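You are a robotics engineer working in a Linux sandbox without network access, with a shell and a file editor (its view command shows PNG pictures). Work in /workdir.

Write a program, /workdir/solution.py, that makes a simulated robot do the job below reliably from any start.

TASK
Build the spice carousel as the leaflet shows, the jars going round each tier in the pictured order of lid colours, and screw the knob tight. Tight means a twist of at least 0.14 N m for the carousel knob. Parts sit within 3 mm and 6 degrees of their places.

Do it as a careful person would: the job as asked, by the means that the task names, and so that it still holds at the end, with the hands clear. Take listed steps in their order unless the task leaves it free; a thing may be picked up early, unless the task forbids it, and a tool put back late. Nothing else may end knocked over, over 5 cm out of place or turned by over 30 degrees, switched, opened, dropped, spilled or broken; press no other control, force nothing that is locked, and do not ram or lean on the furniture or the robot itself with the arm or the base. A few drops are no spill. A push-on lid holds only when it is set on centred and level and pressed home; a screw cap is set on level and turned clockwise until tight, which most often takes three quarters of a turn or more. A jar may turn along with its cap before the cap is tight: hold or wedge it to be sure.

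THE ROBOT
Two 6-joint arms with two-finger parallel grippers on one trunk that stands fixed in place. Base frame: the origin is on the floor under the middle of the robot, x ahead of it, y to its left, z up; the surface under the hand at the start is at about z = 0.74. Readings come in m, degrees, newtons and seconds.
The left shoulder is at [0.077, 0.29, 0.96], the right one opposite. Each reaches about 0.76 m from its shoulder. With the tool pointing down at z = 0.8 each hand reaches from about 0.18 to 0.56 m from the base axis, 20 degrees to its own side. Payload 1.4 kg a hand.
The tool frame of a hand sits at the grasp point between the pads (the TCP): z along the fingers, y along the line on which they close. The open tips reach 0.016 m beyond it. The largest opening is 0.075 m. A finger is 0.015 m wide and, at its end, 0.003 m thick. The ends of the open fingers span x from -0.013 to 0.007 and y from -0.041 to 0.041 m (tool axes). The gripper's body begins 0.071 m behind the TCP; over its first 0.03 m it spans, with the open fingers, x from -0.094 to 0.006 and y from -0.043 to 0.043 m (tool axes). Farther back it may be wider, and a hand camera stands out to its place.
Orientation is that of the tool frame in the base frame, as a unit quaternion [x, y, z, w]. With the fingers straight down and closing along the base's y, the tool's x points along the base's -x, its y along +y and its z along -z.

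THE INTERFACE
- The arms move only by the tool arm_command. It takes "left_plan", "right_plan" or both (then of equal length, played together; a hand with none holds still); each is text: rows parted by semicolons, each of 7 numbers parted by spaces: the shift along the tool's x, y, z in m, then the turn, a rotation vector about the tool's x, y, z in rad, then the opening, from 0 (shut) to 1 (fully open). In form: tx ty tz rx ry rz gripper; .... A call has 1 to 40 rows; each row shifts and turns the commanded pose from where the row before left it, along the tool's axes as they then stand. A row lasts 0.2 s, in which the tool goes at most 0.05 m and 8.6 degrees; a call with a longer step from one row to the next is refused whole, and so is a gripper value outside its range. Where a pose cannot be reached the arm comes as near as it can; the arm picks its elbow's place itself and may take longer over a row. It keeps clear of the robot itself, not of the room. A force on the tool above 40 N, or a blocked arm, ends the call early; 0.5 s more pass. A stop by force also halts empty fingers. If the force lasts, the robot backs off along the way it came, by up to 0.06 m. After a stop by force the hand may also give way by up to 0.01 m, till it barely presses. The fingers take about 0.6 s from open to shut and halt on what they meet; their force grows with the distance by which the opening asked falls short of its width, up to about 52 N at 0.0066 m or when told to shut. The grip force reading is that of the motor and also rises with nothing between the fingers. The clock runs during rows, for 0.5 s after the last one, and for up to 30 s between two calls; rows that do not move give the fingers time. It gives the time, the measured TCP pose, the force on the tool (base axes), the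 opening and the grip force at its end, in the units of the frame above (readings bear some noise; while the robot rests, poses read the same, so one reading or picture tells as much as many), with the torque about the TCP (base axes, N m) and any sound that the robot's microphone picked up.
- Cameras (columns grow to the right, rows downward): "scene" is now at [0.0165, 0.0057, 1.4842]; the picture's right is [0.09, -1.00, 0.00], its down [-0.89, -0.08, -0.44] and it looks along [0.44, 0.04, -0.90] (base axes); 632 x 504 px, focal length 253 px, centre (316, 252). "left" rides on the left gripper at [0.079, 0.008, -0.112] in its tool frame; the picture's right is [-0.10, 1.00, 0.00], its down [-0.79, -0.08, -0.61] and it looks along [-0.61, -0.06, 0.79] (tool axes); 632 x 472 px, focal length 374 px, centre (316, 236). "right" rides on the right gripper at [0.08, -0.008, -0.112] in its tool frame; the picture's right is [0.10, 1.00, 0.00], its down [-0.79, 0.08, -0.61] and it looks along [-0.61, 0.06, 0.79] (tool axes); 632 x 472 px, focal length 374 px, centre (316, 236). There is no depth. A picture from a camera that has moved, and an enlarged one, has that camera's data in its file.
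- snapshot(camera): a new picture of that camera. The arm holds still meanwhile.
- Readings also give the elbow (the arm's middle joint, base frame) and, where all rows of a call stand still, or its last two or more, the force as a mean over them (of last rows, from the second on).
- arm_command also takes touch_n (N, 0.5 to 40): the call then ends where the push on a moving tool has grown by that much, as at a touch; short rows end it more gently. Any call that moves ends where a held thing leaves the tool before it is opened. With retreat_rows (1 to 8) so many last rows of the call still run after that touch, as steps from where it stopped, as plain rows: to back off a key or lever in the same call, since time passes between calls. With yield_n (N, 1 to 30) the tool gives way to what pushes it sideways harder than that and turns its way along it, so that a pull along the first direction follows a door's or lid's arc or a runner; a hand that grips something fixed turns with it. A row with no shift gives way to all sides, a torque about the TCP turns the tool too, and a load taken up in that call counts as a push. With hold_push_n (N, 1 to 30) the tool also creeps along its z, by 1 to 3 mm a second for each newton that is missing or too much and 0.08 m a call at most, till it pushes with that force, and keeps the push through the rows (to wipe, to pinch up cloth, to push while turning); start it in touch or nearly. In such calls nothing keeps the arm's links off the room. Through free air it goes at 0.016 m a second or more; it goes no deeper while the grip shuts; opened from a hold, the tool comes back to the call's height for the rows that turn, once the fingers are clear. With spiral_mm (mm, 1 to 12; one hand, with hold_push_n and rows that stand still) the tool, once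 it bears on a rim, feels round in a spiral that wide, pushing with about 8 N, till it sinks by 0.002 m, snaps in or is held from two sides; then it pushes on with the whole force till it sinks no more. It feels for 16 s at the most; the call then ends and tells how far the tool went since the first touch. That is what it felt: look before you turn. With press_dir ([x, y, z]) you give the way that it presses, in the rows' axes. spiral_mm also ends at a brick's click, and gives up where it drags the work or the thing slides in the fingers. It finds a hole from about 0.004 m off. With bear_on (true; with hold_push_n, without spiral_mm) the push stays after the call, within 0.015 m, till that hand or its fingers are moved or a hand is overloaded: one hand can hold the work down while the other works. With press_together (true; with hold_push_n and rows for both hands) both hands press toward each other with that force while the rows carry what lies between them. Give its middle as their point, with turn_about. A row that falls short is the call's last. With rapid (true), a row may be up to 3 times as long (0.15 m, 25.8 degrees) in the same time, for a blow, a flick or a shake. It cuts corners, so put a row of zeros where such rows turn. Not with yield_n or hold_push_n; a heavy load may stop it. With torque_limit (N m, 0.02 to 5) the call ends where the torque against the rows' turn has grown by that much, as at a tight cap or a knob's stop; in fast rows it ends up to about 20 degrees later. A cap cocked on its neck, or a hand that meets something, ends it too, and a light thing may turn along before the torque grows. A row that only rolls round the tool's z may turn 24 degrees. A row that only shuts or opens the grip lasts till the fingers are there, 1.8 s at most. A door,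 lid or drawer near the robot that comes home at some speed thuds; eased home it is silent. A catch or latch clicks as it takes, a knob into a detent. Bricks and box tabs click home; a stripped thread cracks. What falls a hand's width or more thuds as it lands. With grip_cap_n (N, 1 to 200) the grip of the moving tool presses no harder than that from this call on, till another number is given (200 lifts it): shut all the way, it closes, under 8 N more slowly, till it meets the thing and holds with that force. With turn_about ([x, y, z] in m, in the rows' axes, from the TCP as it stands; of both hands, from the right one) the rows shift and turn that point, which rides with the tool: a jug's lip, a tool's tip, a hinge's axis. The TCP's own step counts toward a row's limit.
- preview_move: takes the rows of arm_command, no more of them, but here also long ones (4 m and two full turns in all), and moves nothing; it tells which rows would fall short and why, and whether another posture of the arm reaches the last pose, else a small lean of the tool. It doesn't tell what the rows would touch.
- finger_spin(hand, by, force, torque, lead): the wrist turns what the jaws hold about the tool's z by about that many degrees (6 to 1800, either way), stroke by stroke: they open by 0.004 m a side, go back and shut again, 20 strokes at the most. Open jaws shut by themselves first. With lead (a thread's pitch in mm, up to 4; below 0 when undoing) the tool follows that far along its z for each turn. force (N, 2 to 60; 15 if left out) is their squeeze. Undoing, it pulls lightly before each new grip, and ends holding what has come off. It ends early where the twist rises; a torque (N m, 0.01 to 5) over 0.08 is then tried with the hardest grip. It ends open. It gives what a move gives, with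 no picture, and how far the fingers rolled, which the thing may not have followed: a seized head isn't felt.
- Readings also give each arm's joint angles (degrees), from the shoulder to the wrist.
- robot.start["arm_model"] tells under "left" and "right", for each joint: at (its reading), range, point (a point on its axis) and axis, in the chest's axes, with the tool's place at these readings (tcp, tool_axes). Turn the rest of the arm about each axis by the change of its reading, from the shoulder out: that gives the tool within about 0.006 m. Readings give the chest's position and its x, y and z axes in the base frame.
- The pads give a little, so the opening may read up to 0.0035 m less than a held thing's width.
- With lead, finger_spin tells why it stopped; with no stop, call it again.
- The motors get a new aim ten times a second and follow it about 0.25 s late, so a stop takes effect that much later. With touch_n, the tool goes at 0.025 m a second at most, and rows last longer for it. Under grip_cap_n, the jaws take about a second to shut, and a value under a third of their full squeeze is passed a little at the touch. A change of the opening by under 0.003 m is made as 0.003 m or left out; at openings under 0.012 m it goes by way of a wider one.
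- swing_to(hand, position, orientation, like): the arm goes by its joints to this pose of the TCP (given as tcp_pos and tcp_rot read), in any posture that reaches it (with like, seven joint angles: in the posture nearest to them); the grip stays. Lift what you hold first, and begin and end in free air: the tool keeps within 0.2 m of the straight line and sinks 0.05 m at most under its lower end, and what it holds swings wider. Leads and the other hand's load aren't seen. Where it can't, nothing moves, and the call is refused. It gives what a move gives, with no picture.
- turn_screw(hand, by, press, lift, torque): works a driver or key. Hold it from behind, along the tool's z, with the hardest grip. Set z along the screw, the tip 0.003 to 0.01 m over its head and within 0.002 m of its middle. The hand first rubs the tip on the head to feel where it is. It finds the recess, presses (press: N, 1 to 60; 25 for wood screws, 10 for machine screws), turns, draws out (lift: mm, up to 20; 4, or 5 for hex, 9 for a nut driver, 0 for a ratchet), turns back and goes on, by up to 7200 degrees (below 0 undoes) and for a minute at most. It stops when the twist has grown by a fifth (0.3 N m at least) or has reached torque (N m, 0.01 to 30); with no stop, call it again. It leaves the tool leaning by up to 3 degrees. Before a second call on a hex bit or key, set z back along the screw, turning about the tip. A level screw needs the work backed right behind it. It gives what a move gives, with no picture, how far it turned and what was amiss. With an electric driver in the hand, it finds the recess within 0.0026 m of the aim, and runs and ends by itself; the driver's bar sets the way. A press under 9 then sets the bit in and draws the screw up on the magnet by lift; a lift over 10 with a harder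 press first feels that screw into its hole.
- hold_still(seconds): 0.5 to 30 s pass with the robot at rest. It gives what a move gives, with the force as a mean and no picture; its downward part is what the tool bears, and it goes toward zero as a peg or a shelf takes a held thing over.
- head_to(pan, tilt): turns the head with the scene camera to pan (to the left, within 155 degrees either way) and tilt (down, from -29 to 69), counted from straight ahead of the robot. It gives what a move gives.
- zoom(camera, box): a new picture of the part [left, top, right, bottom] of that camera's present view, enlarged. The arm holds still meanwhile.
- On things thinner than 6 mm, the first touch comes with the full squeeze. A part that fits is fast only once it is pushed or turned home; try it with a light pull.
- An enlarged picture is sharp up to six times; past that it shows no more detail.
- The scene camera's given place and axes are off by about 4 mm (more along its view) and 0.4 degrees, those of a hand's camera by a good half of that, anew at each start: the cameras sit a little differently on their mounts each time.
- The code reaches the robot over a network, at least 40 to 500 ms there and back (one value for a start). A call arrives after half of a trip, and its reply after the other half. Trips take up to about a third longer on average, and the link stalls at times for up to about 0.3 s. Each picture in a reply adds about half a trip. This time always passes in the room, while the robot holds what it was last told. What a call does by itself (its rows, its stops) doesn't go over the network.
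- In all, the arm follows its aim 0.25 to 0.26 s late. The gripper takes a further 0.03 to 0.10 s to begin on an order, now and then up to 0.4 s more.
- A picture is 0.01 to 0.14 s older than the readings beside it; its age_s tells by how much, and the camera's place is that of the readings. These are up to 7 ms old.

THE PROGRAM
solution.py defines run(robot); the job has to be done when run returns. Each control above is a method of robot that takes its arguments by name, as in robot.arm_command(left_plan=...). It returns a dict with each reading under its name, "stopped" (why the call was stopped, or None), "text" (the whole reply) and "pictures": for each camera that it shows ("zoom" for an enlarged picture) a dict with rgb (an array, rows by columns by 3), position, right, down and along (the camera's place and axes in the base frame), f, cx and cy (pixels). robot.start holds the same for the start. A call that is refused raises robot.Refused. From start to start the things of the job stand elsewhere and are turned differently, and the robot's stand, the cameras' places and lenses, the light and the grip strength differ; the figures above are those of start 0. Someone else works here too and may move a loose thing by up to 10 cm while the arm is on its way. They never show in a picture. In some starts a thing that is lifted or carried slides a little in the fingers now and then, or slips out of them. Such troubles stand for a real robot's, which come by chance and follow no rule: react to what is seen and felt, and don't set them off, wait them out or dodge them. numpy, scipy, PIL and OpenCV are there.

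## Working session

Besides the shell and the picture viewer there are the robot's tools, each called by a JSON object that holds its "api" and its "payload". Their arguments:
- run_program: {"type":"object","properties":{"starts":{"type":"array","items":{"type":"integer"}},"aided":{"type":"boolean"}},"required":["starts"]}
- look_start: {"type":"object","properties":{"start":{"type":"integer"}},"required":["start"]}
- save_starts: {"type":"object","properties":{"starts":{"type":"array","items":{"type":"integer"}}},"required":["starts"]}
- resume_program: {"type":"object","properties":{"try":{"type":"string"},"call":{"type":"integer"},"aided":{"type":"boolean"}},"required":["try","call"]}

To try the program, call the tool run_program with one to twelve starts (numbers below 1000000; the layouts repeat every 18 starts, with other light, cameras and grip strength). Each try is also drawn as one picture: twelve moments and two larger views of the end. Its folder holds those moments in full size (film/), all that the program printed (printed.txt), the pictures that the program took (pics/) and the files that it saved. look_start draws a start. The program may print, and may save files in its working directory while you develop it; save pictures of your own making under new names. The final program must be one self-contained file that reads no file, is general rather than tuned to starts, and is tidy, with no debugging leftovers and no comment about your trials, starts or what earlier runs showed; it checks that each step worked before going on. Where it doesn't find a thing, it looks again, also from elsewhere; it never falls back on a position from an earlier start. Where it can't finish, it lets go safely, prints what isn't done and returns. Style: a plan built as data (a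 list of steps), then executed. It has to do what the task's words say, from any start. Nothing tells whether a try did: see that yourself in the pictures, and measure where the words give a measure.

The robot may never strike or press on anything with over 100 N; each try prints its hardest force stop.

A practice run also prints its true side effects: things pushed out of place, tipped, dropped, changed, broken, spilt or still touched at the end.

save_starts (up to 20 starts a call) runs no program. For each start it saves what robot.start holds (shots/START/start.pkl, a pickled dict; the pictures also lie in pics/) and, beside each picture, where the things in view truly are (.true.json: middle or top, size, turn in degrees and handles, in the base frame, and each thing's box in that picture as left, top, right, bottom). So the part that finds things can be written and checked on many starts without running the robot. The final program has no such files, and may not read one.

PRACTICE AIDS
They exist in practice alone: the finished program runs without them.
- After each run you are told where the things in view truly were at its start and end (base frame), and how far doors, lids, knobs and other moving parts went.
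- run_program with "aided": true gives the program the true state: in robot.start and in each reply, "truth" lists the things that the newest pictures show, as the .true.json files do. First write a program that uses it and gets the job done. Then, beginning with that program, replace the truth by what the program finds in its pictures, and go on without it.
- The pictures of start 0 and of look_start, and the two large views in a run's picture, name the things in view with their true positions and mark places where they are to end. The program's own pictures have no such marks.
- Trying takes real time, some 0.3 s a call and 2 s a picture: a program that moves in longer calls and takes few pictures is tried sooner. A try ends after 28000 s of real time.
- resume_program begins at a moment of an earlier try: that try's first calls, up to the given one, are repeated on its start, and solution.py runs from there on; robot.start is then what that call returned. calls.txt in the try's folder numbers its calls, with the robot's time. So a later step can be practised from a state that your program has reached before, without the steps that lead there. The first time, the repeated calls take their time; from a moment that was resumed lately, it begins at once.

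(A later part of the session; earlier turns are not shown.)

```bash
cd /workdir && cat prog/00_head.py prog/10_geometry.py prog/20_shapes.py
```

```text
"""Build the spice carousel of the leaflet.

The scene camera finds the parts. Each later picture refines one joint estimate of the parts'
poses, the cameras' mounts and the arms' own errors, by fitting the parts' outlines to its edges.
Every grip is chosen against a model of all that stands around, and every step is looked at
before the next one begins. Lengths are in metres and angles in radians, unless noted.
"""
from collections import namedtuple

import cv2
import numpy as np
from scipy.linalg import block_diag
from scipy.ndimage import maximum_filter
from scipy.optimize import linear_sum_assignment
from scipy.spatial import ConvexHull
from scipy.spatial.transform import Rotation

# The leaflet's steps; the jars are named by their lids, clockwise as seen from above.
PLAN = [
    ("thread", "collar"),
    ("thread", "turntable"),
    *[("load", lid) for lid in ("white", "black", "brown", "yellow", "orange", "red")],
    ("thread", "spacer"),
    ("thread", "turntable"),
    ("thread", "collar"),
    ("screw", "knob"),
    *[("load", lid) for lid in ("grey", "pink", "purple", "blue", "teal", "green")],
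]


# ---------------------------------------------------------------------------- geometry

MM = 0.001
DEG = np.pi / 180
X, Y, Z = np.eye(3)
inverse = np.linalg.inv
norm = np.linalg.norm
outer = np.multiply.outer


def pose(place=(0, 0, 0), turn=(0, 0, 0)):
    """4 x 4 transforms from places and rotation vectors."""
    place, turn = np.broadcast_arrays(np.asarray(place, float), np.asarray(turn, float))
    frame = np.zeros(place.shape[:-1] + (4, 4))
    rotation = Rotation.from_rotvec(turn.reshape(-1, 3).copy()).as_matrix()
    frame[..., :3, :3] = rotation.reshape(place.shape + (3,))
    frame[..., :3, 3] = place
    frame[..., 3, 3] = 1
    return frame


def place_of(frame):
    return frame[..., :3, 3]


def turn_of(frame):
    return Rotation.from_matrix(frame[..., :3, :3]).as_rotvec()


def carry(frame, points):
    """Points given in a frame, in that frame's parent."""
    return points @ frame[..., :3, :3].swapaxes(-1, -2) + frame[..., None, :3, 3]


def twisted(frame, twist):
    """A frame shifted by twist[:3] and turned about its own origin by twist[3:]."""
    return pose(place_of(frame) + twist[..., :3], twist[..., 3:]) @ pose(-place_of(frame)) @ frame


def raised(frame, height):
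    return pose(outer(height, Z)) @ frame


def bearing(vector):
    return np.arctan2(vector[..., 1], vector[..., 0])


def circle(count):
    angles = np.arange(count) * 2 * np.pi / count
    return outer(np.cos(angles), X) + outer(np.sin(angles), Y)


def grid(*axes):
    return np.stack(np.meshgrid(*axes, indexing="ij"), -1).reshape(-1, len(axes))


class Rods:
    """Solid cylinders, each a row of: one end (3), the other end (3), the radius."""

    def __init__(self, rows):
        self.rows = np.reshape(rows, (-1, 7))
        self.start, self.radius = self.rows[:, :3], self.rows[:, 6]
        span = self.rows[:, 3:6] - self.start
        self.length = norm(span, axis=1)
        self.axis = span / self.length[:, None]

    def moved(self, frame):
        ends = carry(frame, self.rows[:, :6].reshape(-1, 3)).reshape(-1, 6)
        return Rods(np.c_[ends, self.radius])

    def _split(self, points):
        """Each point's height along each rod, and its squared distance from the axis."""
        along = points @ self.axis.T - (self.start * self.axis).sum(1)
        whole = (points**2).sum(1)[:, None] - 2 * points @ self.start.T + (self.start**2).sum(1)
        return along, np.maximum(whole - along**2, 0)

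    def distance(self, points):
        along, across = self._split(points)
        side = np.sqrt(across) - self.radius
        end = np.maximum(-along, along - self.length)
        gaps = np.where((side > 0) & (end > 0), np.hypot(side, end), np.maximum(side, end))
        return gaps.min(1, initial=1.0)

    def hides(self, points, eye, pad):
        ray = eye - points
        along, across = self._split(points)
        rise = ray @ self.axis.T + 1e-12
        square = (ray**2).sum(1)[:, None] - rise**2 + 1e-12
        mixed = (points * ray).sum(1)[:, None] - ray @ self.start.T - along * rise
        low, high = np.sort([(-pad - along) / rise, (self.length + pad - along) / rise], 0)
        low = np.maximum(low, 2 * pad / norm(ray, axis=1)[:, None])
        high = np.minimum(high, 1)
        share = np.clip(-mixed / square, low, high)
        nearest = across + share * (2 * mixed + share * square)
        return ((high > low) & (nearest < (self.radius + pad) ** 2)).any(1)

    def skin(self):
        """Points on the rims and flanks."""
        rings = []
        for start, axis, length, radius in zip(self.start, self.axis, self.length, self.radius):
            across = np.linalg.svd(axis[None])[2][1:]
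            ring = radius * circle(8 + int(radius / (4 * MM)))[:, :2] @ across
            rings += [start + h * axis + ring for h in np.linspace(0, length, 2 + int(length / 0.02))]
        return np.vstack(rings)


class Block:
    """A convex solid, kept as its faces' planes."""

    def __init__(self, planes):
        self.planes = planes

    @classmethod
    def around(cls, corners):
        return cls(np.unique(ConvexHull(corners).equations.round(7), axis=0))

    def moved(self, frame):
        return Block(self.planes @ inverse(frame))

    def distance(self, points):
        return (points @ self.planes[:, :3].T + self.planes[:, 3]).max(1)

    def hides(self, points, eye, pad):
        ray = eye - points
        height = points @ self.planes[:, :3].T + self.planes[:, 3] - pad
        rise = ray @ self.planes[:, :3].T + 1e-12
        enter = np.where(rise < 0, -height / rise, 0).max(1)
        leave = np.where(rise > 0, -height / rise, 1).min(1)
        return np.maximum(enter, 0) < np.minimum(leave, 1)


def hull_skin(corners, step=9 * MM):
    """Points about a step apart on the convex hull of some corners."""
    points = [corners]
    for face in corners[ConvexHull(corners).simplices]:
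        count = 2 + int(2 * np.ptp(face, axis=0).max() / step)
        shares = grid(*[np.linspace(0, 1, count)] * 2)
        points.append(face[0] + shares[shares.sum(1) < 1.001] @ (face[1:] - face[0]))
    points = np.vstack(points)
    kept = np.unique(np.rint(points / step), axis=0, return_index=True)[1]
    return np.vstack([corners, points[kept]])


# ---------------------------------------------------------------------------- the parts

TABLE = 0.74
RINGS = 57 * MM * circle(6) * (1, -1, 1)  # a turntable's jar rings, clockwise from above
RING_FLOOR, RING_TOP = 5.5 * MM, 17.6 * MM
POST_TOP, FOOT_TOP = 187 * MM, 18 * MM

# Colours are relative to the table's, which evens out light and camera.
LIDS = {
    "white": (1.2, 1.24, 1.3), "black": (0.28, 0.27, 0.28), "brown": (0.65, 0.42, 0.32),
    "yellow": (1.2, 1.1, 0.22), "orange": (1.22, 0.71, 0.24), "red": (0.93, 0.26, 0.25),
    "grey": (0.8, 0.84, 0.93), "pink": (1.2, 0.8, 1.0), "purple": (0.61, 0.37, 0.88),
    "blue": (0.3, 0.51, 1.04), "teal": (0.23, 0.87, 0.92), "green": (0.35, 0.78, 0.38),
}
SPICES = {
    "white": (0.85, 0.79, 0.65), "black": (0.29, 0.26, 0.23), "brown": (0.54, 0.39, 0.19),
    "yellow": (0.83, 0.61, 0.16), "orange": (0.7, 0.3, 0.19), "red": (0.47, 0.19, 0.16),
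    "grey": (0.48, 0.49, 0.36), "pink": (0.76, 0.64, 0.36), "purple": (0.3, 0.17, 0.17),
    "blue": (0.44, 0.45, 0.31), "teal": (0.3, 0.39, 0.23), "green": (0.38, 0.4, 0.22),
}
BRASS, OAK, WALNUT, IRON = (0.9, 0.66, 0.18), (0.75, 0.56, 0.3), (0.4, 0.27, 0.22), (0.25, 0.25, 0.26)
COLOURS = {"foot": [IRON], "turntable": [OAK], "collar": [BRASS], "spacer": [IRON], "knob": [WALNUT, BRASS],
           **{lid: [LIDS[lid], SPICES[lid]] for lid in LIDS}}  # of the top, and of the lower flank

Profile = namedtuple("Profile", "points creases axis_at")


def profile(points, creases=(), axis_at=(0, 0, 0)):
    """A turned surface from (radius, height) in mm; creases are corners that show from any side."""
    return Profile(np.array(points) * MM, creases, np.array(axis_at))


def rod(radius, bottom, top, axis_at=(0, 0, 0)):
    return np.r_[axis_at + bottom * MM * Z, axis_at + top * MM * Z, radius * MM]


class Shape:
    """A kind of part, standing on its origin; its measures are given in mm.

    face: height, an inner and the outer radius of the disc by which it is spotted from above
    grip: its width where it is held; tips: how far above its underside the fingers end
    bands: bottom, top and radius of the stretches of its flank that have the part's colours
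    """

    def __init__(self, profiles, rods, face, grip=0, tips=0, bands=()):
        self.profiles, self.rods = profiles, Rods(rods)
        self.face, self.grip, self.tips, self.bands = np.array(face) * MM, grip * MM, tips * MM, np.array(bands) * MM
        self.skin = self.rods.skin()
        self.height = max(part.points[:, 1].max() for part in profiles)
        self.radius = max(part.points[:, 0].max() for part in profiles)
        self.middle = outer([self.height / 2], Z)

    def width(self, held):
        """How far it keeps the fingers apart at a pose in the tool's frame."""
        return self.height if abs(held[1, 2]) > 0.7 else self.grip

    def lying(self):
        """Its pose on its side about its middle, with the top towards +x."""
        (top, _, wide), (_, _, narrow) = self.bands[[0, -1]]
        return pose(narrow * Z - self.height / 2 * X, np.arccos((wide - narrow) / top) * Y)

    def outline(self, eye, step):
        """Points and tangents of the edges that it shows to an eye, all in its own frame."""
        points, tangents = [], []
        for corners, creases, axis_at in self.profiles:
            view = eye - axis_at
            runs = np.diff(corners, axis=0)
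            level = runs[:, 1] * corners[:-1, 0] + runs[:, 0] * (view[2] - corners[:-1, 1])
            for i in range(1, len(runs)):
                radius, height = corners[i]
                around = circle(4 + int(2 * np.pi * radius / step))
                before, after = (runs[j, 1] * (around @ view) > level[j] for j in (i - 1, i))
                convex = runs[i - 1, 0] * runs[i, 1] > runs[i - 1, 1] * runs[i, 0]
                around = around[before | after if i in creases else (before != after) & convex]
                points.append(axis_at + radius * around + height * Z)
                tangents.append(np.cross(Z, around))
            away = norm(view[:2])
            for j in np.flatnonzero(abs(level) < runs[:, 1] * away):
                count = round(norm(runs[j]) * away / norm(view) / step)
                radius, height = (corners[j] + outer((np.arange(count) + 0.5) / max(count, 1), runs[j])).T
                for sign in (1, -1):
                    angle = bearing(view) + sign * np.arccos(level[j] / (runs[j, 1] * away))
                    out = np.cos(angle) * X + np.sin(angle) * Y
                    points.append(axis_at + outer(radius, out) + outer(height, Z))
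                    tangents.append(np.tile((runs[j, 0] * out + runs[j, 1] * Z) / norm(runs[j]), (count, 1)))
        return np.vstack(points), np.vstack(tangents)


SHAPES = {
    "jar": Shape(
        [profile([(0, 0), (17, 0), (19, 1.5), (19, 49), (17.5, 52), (19.6, 52), (19.6, 66.8), (18.4, 68), (0, 68)])],
        [rod(18.5, 1, 49), rod(19.1, 52.5, 67)], face=(68, 15, 19.5), grip=39.2, tips=42,
        bands=[(54, 64, 19.6), (5, 43, 19)]),
    "collar": Shape(
        [profile([(5.5, 0), (13.1, 0), (13.8, 0.7), (13.8, 11.3), (13.1, 12), (6.7, 12), (5.5, 10.8), (5.5, 0)])],
        [rod(13.3, 0.5, 10.3)], face=(12, 10, 13.8), grip=27.6, tips=2.5),
    "spacer": Shape(
        [profile([(5.4, 0), (10.5, 0), (11.9, 1.2), (11.9, 48.8), (10.5, 50), (6.7, 50), (5.4, 48.8), (5.4, 0)])],
        [rod(11.4, 1, 48.3)], face=(50, 9, 11.9), grip=23.8, tips=30, bands=[(4, 46, 11.9)]),
    "foot": Shape(
        [profile([(0, 0), (74, 0), (75.7, 2.8), (75.7, 8), (74.7, 9), (5, 9)]),
         profile([(5, 18), (5, 170), (4, 171), (4, 186), (3, 187), (0, 187)])],
        [rod(74.7, 2, 8.5), rod(14, 8.5, 17), rod(4.6, 17, 170), rod(3.5, 170, 186.4)], face=(9, 68, 75.7)),
    "turntable": Shape(
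        [profile([(5.5, 0), (84.3, 0), (85, 0.7), (85, 4.6), (84.3, 5.3), (14, 5.3)]),
         profile([(14, 5.3), (14, 39.5), (13.5, 40), (5.5, 40), (5.5, 5.3)], creases=(3,))]
        + [profile([(24.8, 16), (24.8, 17.6), (20.8, 17), (20.8, 16)], (1, 2), ring) for ring in RINGS],
        [rod(84.2, 0.5, 4.8), rod(13.5, 5, 39.3)] + [rod(24.3, 5, 16.4, ring) for ring in RINGS],
        face=(5, 79, 85), grip=28, tips=20),
    "knob": Shape(
        [profile([(0, 0), (11, 0), (11.6, 0.6), (11.6, 13.4), (8.5, 21), (8, 28), (15.5, 33.5), (15.5, 49),
                  (11, 53), (0, 54)], creases=(3,))],
        [rod(11.1, 0.5, 13.4), rod(7.5, 13.4, 34), rod(15, 34, 49)], face=(53, 10, 15.5), grip=31, tips=30,
        bands=[(35, 47, 15.5), (4, 10, 11.6)]),
}

# The leaflet's board about the middle of its lower edge, and some of its drawings (y, z, colour).
LEAN = pose(turn=30.7 * DEG * Y)
LEAFLET = Block.around(np.vstack([carry(LEAN, grid((0, 0.01), (-0.215, 0.215), (0, 0.303))),
                                  grid((0.17,), (-0.215, 0.215), (0,))]))
DRAWINGS = [(0.154, 0.207, IRON), (0.052, 0.2, (0.75, 0.75, 0.78)), (-0.05, 0.222, OAK),
            (-0.126, 0.068, LIDS["purple"]), (-0.146, 0.056, LIDS["blue"]), (-0.146, 0.033, LIDS["teal"]),
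            (-0.126, 0.022, LIDS["green"]), (-0.106, 0.033, LIDS["grey"]), (-0.106, 0.056, LIDS["pink"])]


# ---------------------------------------------------------------------------- the robot

SIDES = {"left": 1, "right": -1}
LINKS = np.array([(0, 0, 0), (0.02, 0, 0), (0, 0, 0.264), (0.245, 0, 0.06), (0, 0, -0.074), (0, 0, 0)])
AXES = np.array([Z, Y, Y, Y, X, Z])
FLANGE = pose((-0.044, 0, -0.1663), np.pi * Y)
LOWEST = np.array([-148, -88, -88, -178, -88, -118]) * DEG
HIGHEST = np.array([148, 118, 85, -2, 88, 118]) * DEG
MASSES = np.array([0, 1.2, 1.0, 0.8, 0, 0.9])
MASS_CENTRES = np.array([(0, 0, 0), (0, 0, 0.13), (0.12, 0, 0.03), (0, 0, -0.04), (0, 0, 0), (0, 0, -0.06)])
LIMBS = ((1, 2, 0.05), (2, 3, 0.055), (3, 4, 0.06))  # from joint, to joint, radius
FULL_OPENING = 75 * MM
ROOM = 0.64  # how far the arms may go to either side
PLATE = Block.around(grid((-0.12, 0.164), (-0.43, 0.43), (0.79, 0.862)))
PLATE_EDGE = np.array([[(0.1626, -0.25, 0.86), (0.1626, 0.25, 0.86)]])
PLINTHS = Rods([(0.06, y, 0.85, 0.06, y, 1.0, 0.06) for y in (-0.3, 0.3)] + [(-0.03, 0, 0.85, -0.03, 0, 1.5, 0.045)])

# Corners of the right gripper's convex pieces in the tool frame, shut.
PAD = 8 * MM * Z  # the point between the pads that goes on a part's axis
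FINGER = [np.vstack([grid((-9, 7), (0, 3), (16,)), grid((-47, 7), (0, 22), (-48,))]) * MM,
          np.vstack([grid((-47, 7), (0, 22), (-48,)), grid((-94, 7), (0, 26), (-60, -72))]) * MM]
FINGER_EDGES = np.array([[(6.9, 2.6, 12), (6.9, 6.1, -8)], [(6.9, 7.4, -14), (6.9, 20, -44)],
                         [(-18.2, 0.3, 0), (-48.1, 1.7, -36)]]) * MM
PALM = [grid((-94, 7), (-43, 43), (-63, -101)) * MM, grid((-76, -12), (-32, 32), (-101, -170)) * MM]
CAMERA = [grid((70, 100), (-21, 6), (-108, -135)) * MM, grid((-12, 70), (-16, 10), (-116, -128)) * MM]


def chain(base, joints):
    """The frames of the six joints and of the tool."""
    frames = [base]
    for link, axis, angle in zip(LINKS, AXES, np.moveaxis(joints, -1, 0)):
        frames.append(frames[-1] @ pose(link, outer(angle, axis)))
    return np.stack(frames[1:] + [frames[-1] @ FLANGE], -3)


def joint_axes(frames):
    return np.einsum("...jab,jb->...ja", frames[..., :6, :3, :3], AXES)


def joint_twists(frames):
    """How the tool moves with each joint, as columns (velocity at the base's origin, turn)."""
    axes = joint_axes(frames)
    return np.hstack([np.cross(place_of(frames[:6]), axes), axes]).T


def gravity_torques(frames):
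    centres = carry(frames[..., :6, :, :], MASS_CENTRES[:, None])[..., 0, :]
    beyond = np.triu(np.ones((6, 6))) * MASSES
    moments = beyond @ centres - beyond.sum(1)[:, None] * place_of(frames[..., :6, :, :])
    return (np.cross(moments, -9.8 * Z) * joint_axes(frames)).sum(-1)


def solve_joints(base, tool):
    """The joints that put the tool at a pose; NaN where it is out of reach."""
    wrist = inverse(base) @ tool @ inverse(FLANGE)
    x, y, z = np.moveaxis(place_of(wrist), -1, 0)
    swing = np.arctan2(y, x)
    local = pose(turn=outer(-swing, Z)) @ wrist
    pitch = np.arctan2(local[..., 0, 2], local[..., 2, 2])
    out = np.hypot(x, y) - LINKS[1, 0] - LINKS[4, 2] * np.sin(pitch)
    up = z - LINKS[4, 2] * np.cos(pitch)
    upper, fore = norm(LINKS[2:4], axis=1)
    cosine = (out**2 + up**2 - upper**2 - fore**2) / (2 * upper * fore)
    bend = np.arccos(np.where(abs(cosine) < 1, cosine, np.nan))
    shoulder = np.arctan2(out, up) - np.arctan2(fore * np.sin(bend), upper + fore * cosine)
    elbow = bend - np.arctan2(LINKS[3, 0], LINKS[3, 2])
    return np.stack([swing, shoulder, elbow, pitch - shoulder - elbow, -np.arcsin(local[..., 1, 2]),
                     np.arctan2(local[..., 1, 0], local[..., 1, 1])], -1)


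def slack(joints):
    """How far the nearest joint is from its limit; negative where there is no such posture."""
    return np.nan_to_num(np.minimum(joints - LOWEST, HIGHEST - joints), nan=-1).min(-1)


def tool_turn(heading, tilt):
    """The tool pointing down, its camera behind it as seen along the heading, then tilted ahead."""
    return pose(turn=outer(heading, Z)) @ pose(turn=outer(np.pi - tilt, Y))
```

```bash
cd /workdir && cat prog/30_world.py prog/40_vision.py
```

```text
# ---------------------------------------------------------------------------- what is believed

def spread(shift, turn):
    """Standard deviations of a pose from mm and degrees, each one number or three."""
    return np.r_[np.broadcast_to(shift, 3) * MM, np.broadcast_to(turn, 3) * DEG]


class Belief:
    """A Kalman filter over the errors of all poses."""

    def __init__(self):
        self.mean, self.cov = np.zeros(0), np.zeros((0, 0))

    def add(self, deviations):
        slots = len(self.mean) + np.arange(len(deviations))
        self.mean = np.r_[self.mean, 0 * deviations]
        self.cov = block_diag(self.cov, np.diag(deviations**2))
        return slots

    def forget(self, slots, deviations):
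        self.mean[slots] = self.cov[slots] = self.cov[:, slots] = 0
        self.loosen(slots, deviations)

    def loosen(self, slots, deviations):
        self.cov[slots, slots] += deviations**2

    def pin(self, slots):
        """Take some states as they stand for true from now on."""
        self.update(np.eye(len(self.mean))[slots], np.eye(len(slots)) * 1e12, np.zeros(len(slots)))

    def update(self, motion, weight, pull, shrink=True):
        """Take in a measurement of motion @ state, given in information form."""
        mixed = self.cov @ motion.T
        gain = mixed @ inverse(np.eye(6) + weight @ motion @ mixed)
        self.mean += gain @ pull
        if shrink:
            cov = self.cov - gain @ weight @ mixed.T
            self.cov = (cov + cov.T) / 2


class Body:
    """Something with an uncertain pose on its parent; without a parent, in the base frame."""

    def __init__(self, belief, parent, local, deviations):
        self.belief, self.parent, self.rest = belief, parent, local
        self.slots = belief.add(deviations)

    def attach(self, parent, local, deviations):
        self.parent, self.rest = parent, local
        self.belief.forget(self.slots, deviations)

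    def loosen(self, deviations):
        self.belief.loosen(self.slots, deviations)

    def local(self):
        return twisted(self.rest, self.belief.mean[self.slots])

    def pose(self):
        return self.parent.pose() @ self.local() if self.parent else self.local()

    def motion(self):
        """How it moves with each state, as columns (velocity at the base's origin, turn)."""
        columns = self.parent.motion() if self.parent else np.zeros((6, len(self.belief.mean)))
        axes = self.parent.pose()[:3, :3] if self.parent else np.eye(3)
        columns[:3, self.slots[:3]] = columns[3:, self.slots[3:]] = axes
        columns[:3, self.slots[3:]] = np.cross(place_of(self.pose()), axes.T).T
        return columns


def motion_at(point, columns):
    """The same columns with the velocity taken at a point."""
    return np.vstack([columns[:3] + np.cross(columns[3:].T, point).T, columns[3:]])


ON_TABLE = spread((20, 20, 0.1), (0.02, 0.02, 6))


class Part(Body):
    """A part of the carousel; it is known once a picture has shown where it is."""

    def __init__(self, belief, name):
        super().__init__(belief, None, pose(), ON_TABLE)
        self.name, self.known = name, False
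        self.shape = SHAPES["jar" if name in LIDS else name]
        self.colours, self.size = np.array(COLOURS[name]), self.shape.radius

    def rods(self):
        return self.shape.rods.moved(self.pose())

    def middle(self):
        return carry(self.pose(), self.shape.middle)

    def width(self):
        """How far it keeps the fingers apart that hold it."""
        return self.shape.width(self.local())

    def upright(self):
        return self.pose()[2, 2] > 0.7

    def outline(self, view, frame):
        """Points and tangents of the edges that a view would show of the part at a pose."""
        eye = place_of(inverse(frame) @ view.frame)
        points, tangents = self.shape.outline(eye, max(4 * norm(eye) / view.focal, 1.5 * MM))
        shown = view.shows(carry(frame, points), self)
        shown[shown] = ~self.shape.rods.hides(points[shown], eye, 0)
        return carry(frame, points[shown]), tangents[shown] @ frame[:3, :3].T


class Marks(Body):
    """Straight edges of the robot itself, which tell how a camera sits."""

    def __init__(self, belief, parent, lines):
        middle = lines.mean((0, 1))
        super().__init__(belief, parent, pose(middle), np.zeros(6))
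        self.size = abs(lines - middle).max()
        self.points = np.linspace(lines[:, 0], lines[:, 1], 20).reshape(-1, 3) - middle
        self.tangents = np.tile(lines[:, 1] - lines[:, 0], (20, 1))

    def outline(self, view, frame):
        return carry(frame, self.points), self.tangents @ frame[:3, :3].T


class Hand:
    """An arm's true posture: its motors' readings plus offsets, sag under load and play."""

    OFFSETS = np.array([1, 1, 1, 2.5, 2, 3]) * DEG
    SAG = np.array([0, 0.05, 0.07, 0.4, 0.5, 0]) * DEG  # for each N m
    PLAY = np.array([0.12, 0.06, 0.06, 0.1, 0.12, 0.12]) * DEG

    def __init__(self, belief, side):
        self.belief, self.side, self.sign = belief, side, SIDES[side]
        self.base = pose((0.06, 0.3 * self.sign, 0.96))
        self.stand = Body(belief, None, self.base, spread((7, 7, 2), 0.5))
        self.offsets, self.sag, self.play = (belief.add(d) for d in (self.OFFSETS, self.SAG, self.PLAY))
        self.joints, self.opening = np.zeros(6), FULL_OPENING
        edges = FINGER_EDGES + FULL_OPENING / 2 * Y
        self.fingers = Marks(belief, self, np.vstack([edges, edges * (1, -1, 1)]))
        pieces = [(corners * (1, side, 1), side) for corners in FINGER for side in (1, -1)]
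        pieces += [(corners * (1, -self.sign, 1), 0) for corners in PALM + CAMERA]
        self.pieces = [(Block.around(corners), hull_skin(corners), side) for corners, side in pieces]

    def errors(self, joints):
        mean = self.belief.mean
        return mean[self.offsets] + mean[self.play] + mean[self.sag] * gravity_torques(chain(self.base, joints))

    def frames(self, joints):
        return chain(self.stand.pose(), joints + self.errors(joints))

    def solve(self, tool):
        """The readings at which the tool truly is at a pose."""
        joints = solve_joints(self.stand.pose(), tool)
        return joints - self.errors(np.nan_to_num(joints))

    def pose(self):
        return self.frames(self.joints)[6]

    def motion(self):
        frames, columns = self.frames(self.joints), self.stand.motion()
        columns[:, self.offsets] = columns[:, self.play] = twists = joint_twists(frames)
        columns[:, self.sag] = twists * gravity_torques(frames)
        return columns

    def blocks(self):
        """The gripper's pieces where they are now; the last two are the camera and its stalk."""
        tool = self.pose()
        return [block.moved(tool @ pose(side * self.opening / 2 * Y)) for block, _, side in self.pieces]

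    def limbs(self):
        places = place_of(self.frames(self.joints))
        return Rods([np.r_[places[a], places[b], radius] for a, b, radius in LIMBS])

    def skin(self, opening):
        return np.vstack([points + side * opening / 2 * Y for _, points, side in self.pieces])

    def keep_out(self, joints, skin):
        """How far the gripper is from the zone round the plate that the controller shuns, and which way is out."""
        points = carry(chain(self.base, joints)[6], skin)
        heights = points @ PLATE.planes[:, :3].T + PLATE.planes[:, 3] - np.where(skin[:, 2:] > -50 * MM, 11, 4) * MM
        nearest = heights[heights.max(1).argmin()]
        return nearest.max(), PLATE.planes[nearest.argmax(), :3]


# ---------------------------------------------------------------------------- pictures

WORKSPACE = ((0.14, 0.80), (-0.64, 0.64))
CELL = 2 * MM
EDGE_BIAS = 0.15 * MM
LOST, SEEN, SURE = 0.45, 0.6, 0.8  # grades: the share of its outline that a part shows
Fit = namedtuple("Fit", "grade count frame motion weight pull")


def camera_pose(picture):
    axes = np.column_stack([picture["right"], picture["down"], picture["along"]])
    return pose(picture["position"], Rotation.from_matrix(axes).as_rotvec())


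def likeness(colours, wanted):
    """From 0 to 1; lenient on brightness, strict on hue."""
    ratio = np.log((colours + 0.1) / (np.asarray(wanted, np.float32) + 0.1))
    light = ratio.mean(-1, keepdims=True)
    return np.exp(-((ratio - light) ** 2).sum(-1) / 0.08 - light[..., 0] ** 2 / 0.2)


def contrast(one, other):
    """From 0 to 1, for colours relative to the table's."""
    step = one - other
    light = step.mean(-1, keepdims=True)
    size = np.sqrt(light[..., 0] ** 2 + 2 * ((step - light) ** 2).mean(-1)) / ((one + other).mean(-1) / 2 + 0.25)
    return size / (size + 0.05)


def best_sample(score, cov, count, random):
    """The draw from a normal distribution that scores best, found by narrowing in on it."""
    values, vectors = np.linalg.eigh(cov)
    root = vectors * np.sqrt(np.maximum(values, 0))
    best = np.zeros(len(cov))
    for width in (1.5, 0.6, 0.25, 0.1):
        draws = np.vstack([best, best + width * random.standard_normal((count, len(cov)))])
        best = draws[(score(draws @ root.T) - 0.002 * (draws**2).sum(1)).argmax()]
    return root @ best


class View:
    """A picture, the camera that took it and the world that it shows."""

    def __init__(self, world, camera, picture):
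        self.world, self.camera, self.focal = world, camera, float(picture["f"])
        self.centre = np.array([picture["cx"], picture["cy"]]) - 0.5
        self.image = cv2.GaussianBlur(np.asarray(picture["rgb"], np.float32), (0, 0), 0.7)
        self.screens = world.screens(camera)
        self.refresh()
        table = grid(*[np.arange(*span, 0.015) for span in WORKSPACE], (TABLE,))
        colours = self.colours(table[self.shows(table)])
        self.image /= np.median(colours if len(colours) > 20 else self.image.reshape(-1, 3), 0) + 1

    def refresh(self):
        self.frame = self.camera.pose()
        self.eye = place_of(self.frame)

    def project(self, points):
        local = (points - self.eye) @ self.frame[:3, :3]
        return self.centre + self.focal * local[..., :2] / np.maximum(local[..., 2:], 1e-4)

    def sample(self, pixels):
        """The colours at an array of pixels; black outside the picture."""
        if not pixels.size:
            return np.zeros(pixels.shape[:-1] + (3,))
        sheet = np.atleast_3d(pixels.clip(-9, 9999).astype(np.float32)).reshape(len(pixels), -1, 2)
        return cv2.remap(self.image, sheet, None, cv2.INTER_LINEAR).reshape(pixels.shape[:-1] + (3,))

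    def colours(self, points):
        return self.sample(self.project(points))

    def shows(self, points, ignored=None):
        """Which points lie in the picture with nothing in front of them."""
        pixels = self.project(points)
        shown = ((pixels > 6) & (pixels < np.array(self.image.shape[1::-1]) - 7)).all(1)
        if shown.any():
            for solid in self.screens + [self.world.rods(but=[ignored])]:
                shown[shown] = ~solid.hides(points[shown], self.eye, 2 * MM)
        return shown

    def edges(self, parts, twist):
        """The outlines in view of parts that twist about the first one: pixels, normals, slopes."""
        pivot = twisted(parts[0].pose(), twist)
        outlines = [part.outline(self, pivot @ inverse(parts[0].pose()) @ part.pose()) for part in parts]
        points, tangents = map(np.vstack, zip(*outlines))
        pixels = self.project(points)
        normals = (self.project(points + 0.1 * MM * tangents) - pixels)[:, ::-1] * (1, -1)
        normals /= norm(normals, axis=1, keepdims=True) + 1e-12
        depth = (points - self.eye) @ self.frame[:3, 2]
        slope = np.c_[self.focal * normals, -(normals * (pixels - self.centre)).sum(1)] / depth[:, None]
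        slope = slope @ self.frame[:3, :3].T
        return pixels, normals, np.c_[slope, np.cross(points - place_of(pivot), slope)]

    def across(self, pixels, normals, reach):
        """The contrast at every half pixel along the normals, from -reach to reach."""
        steps = np.arange(-2 * reach - 2, 2 * reach + 3) / 2
        line = pixels[:, None] + steps[:, None] * normals[:, None]
        along = (normals[:, ::-1] * (1, -1))[:, None]
        colours = sum(self.sample(line + shift * along) for shift in (-1.5, 0, 1.5)) / 3
        return contrast(colours[:, 4:], colours[:, :-4])

    def fit(self, parts, widest=10):
        """Fit the outlines of parts, as one body, near where they are believed to be.

        The search spreads by widest pixels at most. Gives None if too little is in view.
        """
        frame = parts[0].pose()
        pixels, normals, slopes = self.edges(parts, np.zeros(6))
        if len(pixels) < 12:
            return None
        motion = motion_at(place_of(frame), parts[0].motion() - self.camera.motion())
        cov = motion @ self.world.belief.cov @ motion.T + np.diag(spread(0.15, 0.05) ** 2)
        doubt = np.sqrt(((slopes @ cov) * slopes).sum(1).mean())
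        width = min(doubt, widest)
        reach = int(3 * width) + 3
        strength, rows = self.across(pixels, normals, reach), np.arange(len(pixels))
        strength = cv2.GaussianBlur(strength, (0, 1), 0.5 + width / 4)

        def score(twists):
            steps = np.rint(2 * (twists @ slopes.T + reach)).astype(int)
            return strength[rows, steps.clip(0, 4 * reach)].mean(1)

        twist = best_sample(score, cov * (width / doubt) ** 2, 400, self.world.random)
        unit = np.hypot(0.7, 0.2 * MM * self.focal / norm(place_of(frame) - self.eye))
        for blurs in ((5, 4, 3, 2.5, 2), (2, 1.5, 1, 1)):
            pixels, normals, slopes = self.edges(parts, twist)
            if len(pixels) < 12:
                return None
            offsets, heights = peaks(self.across(pixels, normals, 8))
            offsets += (slopes @ twist)[:, None]
            for blur in np.minimum(blurs, 1 + width) * unit:
                weights = heights**2 * np.exp(-((offsets - (slopes @ twist)[:, None]) / blur) ** 2 / 2)
                found = np.take_along_axis(offsets, weights.argmax(1)[:, None], 1)[:, 0]
                weights = weights.max(1)
                trust = slopes.T * weights / (unit**2 * np.sqrt(weights.sum() + 1))
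                weight, pull = trust @ slopes, trust @ found
                twist = np.linalg.solve(inverse(cov) + weight, pull)
        # An edge's own bias does not average out, and it tells most on distance and turn.
        ray, bias = place_of(frame) - self.eye, EDGE_BIAS / parts[0].size
        floor = block_diag(EDGE_BIAS**2 * np.eye(3) + bias**2 * outer(ray, ray), bias**2 * np.eye(3))
        soft = inverse(np.eye(6) + weight @ floor)
        grade = np.minimum(weights / 0.2, 1).mean()
        return Fit(grade, len(pixels), twisted(frame, twist), motion, soft @ weight, soft @ pull)

    def accept(self, fit, shrink=True):
        self.world.belief.update(fit.motion, fit.weight, fit.pull, shrink)
        self.refresh()

    def calibrate(self, marks):
        fit = self.fit([marks])
        if fit.grade > SEEN:
            self.accept(fit)

    def doubt(self):
        """By how many pixels the camera's own uncertainty may shift the picture."""
        motion = motion_at(self.eye + 0.25 * self.frame[:3, 2], self.camera.motion() - self.world.foot.motion())[:3]
        return np.sqrt(np.trace(motion @ self.world.belief.cov @ motion.T)) * self.focal / 0.25

    def align(self):
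        """Bring a hand's camera whose pose is still rough into line, by colours and then by edges."""
        parts = [part for part in self.world.known() if part.upright() and not part.parent]
        points = np.vstack([carry(part.pose(), face_points(part.shape)) for part in parts])
        wanted = np.repeat([part.colours[0] for part in parts], len(points) // len(parts), 0)
        motion = motion_at(self.eye, self.camera.motion())
        columns, rows = (np.arange(0, size, 8) for size in self.image.shape[1::-1])
        rays = carry(self.frame, 0.2 * grid((columns - self.centre[0]) / self.focal,
                                            (rows - self.centre[1]) / self.focal, (1,)))
        covered = np.any([block.hides(rays, self.eye, 2 * MM) for block in self.camera.parent.blocks()[:-2]], 0)
        free = np.pad(~covered.reshape(len(columns), len(rows)), 1)

        def score(twists):
            seen = self.project(carry(self.frame @ inverse(twisted(self.frame, twists)), points))
            cells = (seen / 8 + 1.5).clip(0, np.array(free.shape) - 1).astype(int)
            return ((likeness(self.sample(seen), wanted) - 0.3) * free[cells[..., 0], cells[..., 1]]).sum(1) / 20

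        twist = best_sample(score, motion @ self.world.belief.cov @ motion.T, 4000, self.world.random)
        weight = np.diag(spread(0.1, 0.02) ** -2)
        self.accept(Fit(1, 0, None, motion, weight, weight @ twist), shrink=False)
        for widest in (6, 3):
            fit = self.fit(parts, widest)
            if fit:
                self.accept(fit, shrink=False)

    def flat(self, height):
        """The picture laid on the workspace at some height."""
        xs, ys = (np.arange(*span, CELL) for span in WORKSPACE)
        return self.colours(grid(xs, ys, (TABLE + height,)).reshape(len(xs), len(ys), 3))

    def standing_spots(self, shape, parts):
        """Poses at which the picture shows a top face like that of one of some parts."""
        height, inner, rim = shape.face
        image = self.flat(height)
        insides = [slid(image, inner * way) for way in circle(12)]
        edge = sum(contrast(inside, slid(image, (rim + 3 * MM) * way)) ** 2
                   for inside, way in zip(insides, circle(12))) / 12
        mean = sum(insides) / 12
        even = 1 - sum(contrast(inside, mean) ** 2 for inside in insides) / 12
        places = {tuple(place) for part in parts for place, _ in summits(edge * even * likeness(mean, part.colours[0]))}
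        turns = np.arange(0, 60, 10) * DEG if shape is SHAPES["turntable"] else [0]
        return [pose(place, turn * Z) for place in places for turn in turns]

    def lying_spots(self, part):
        """Poses at which the picture shows the colours of a part on its side."""
        shape, ways = part.shape, circle(36)
        image, scores = self.flat(shape.radius), 1
        for (bottom, top, radius), colour in zip(shape.bands, part.colours):
            alike = cv2.blur(likeness(image, colour) ** 0.5, (5, 5))
            for height in np.linspace(bottom, top, 3):
                scores = scores * np.array([slid(alike, (height - shape.height / 2) * way) for way in ways])
        return [pose(place, scores[:, i, j].argmax() * 2 * np.pi / len(ways) * Z) @ shape.lying()
                for place, (i, j) in summits(scores.max(0))]

    def resemblance(self, part, frame):
        """From 0 to 1, how well the colours that the picture has at a pose go with a part."""
        eye, shape = place_of(inverse(frame) @ self.frame), part.shape
        facing = circle(24)[circle(24) @ eye > 0.75 * norm(eye[:2])]
        patches = [(outer(np.linspace(bottom, top, 8), Z)[:, None] + radius * facing).reshape(-1, 3)
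                   for bottom, top, radius in shape.bands]
        patches = [points[~shape.rods.hides(points, eye, 0)] for points in patches]
        if frame[2, 2] > 0.7:
            patches[:1] = [face_points(shape)]
        scores = []
        for points, colour in zip(patches, part.colours):
            points = carry(frame, points)
            points = points[self.shows(points, part)]
            if len(points) >= 5:
                scores.append(likeness(np.median(self.colours(points), 0), colour))
            elif not scores:
                return 0
        return np.average(scores, weights=(2, 1)[:len(scores)]) ** 0.5

    def leaflet(self):
        """The pose of the leaflet's board, and how well its drawings match there."""
        points = carry(LEAN, np.array([(0, y, z) for y, z, _ in DRAWINGS]))
        best = (0, None)
        for heading in np.arange(-16, 17, 2) * DEG:
            for x in np.arange(0.45, 0.85, 3 * MM):
                frames = pose(grid((x,), np.arange(-0.3, 0.3, 3 * MM), (TABLE,)), heading * Z)
                scores = likeness(self.colours(carry(frames, points)), [c for *_, c in DRAWINGS]).mean(1)
                best = max(best, (scores.max(), frames[scores.argmax()]), key=lambda pair: pair[0])
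        return best


def face_points(shape):
    return shape.face[0] * Z + shape.face[1] * circle(8)


def peaks(strength):
    """The sub-pixel offsets and the heights of the maxima of contrast rows; other heights are 0."""
    before, middle, after = strength[:, :-2], strength[:, 1:-1], strength[:, 2:]
    top = (middle >= before) & (middle > after) & (middle > 0.2)
    steps = (np.arange(middle.shape[1]) - middle.shape[1] // 2) / 2
    return steps + top * (after - before) / 4 / np.maximum(2 * middle - before - after, 1e-6), top * middle


def slid(image, shift):
    """A workspace image in which each cell holds what lies a shift away from it."""
    matrix = np.array([(1, 0, -shift[1] / CELL), (0, 1, -shift[0] / CELL)])
    return cv2.warpAffine(image, matrix, image.shape[1::-1], borderMode=cv2.BORDER_REPLICATE)


def summits(scores, count=5):
    """The places and cells of a workspace image's highest local maxima."""
    cells = np.argwhere((scores == maximum_filter(scores, 11)) & (scores > 0.01))
    cells = cells[np.argsort(-scores[tuple(cells.T)])[:count]]
    return [(np.r_[np.array(WORKSPACE)[:, 0] + CELL * cell, TABLE], cell) for cell in cells]
```

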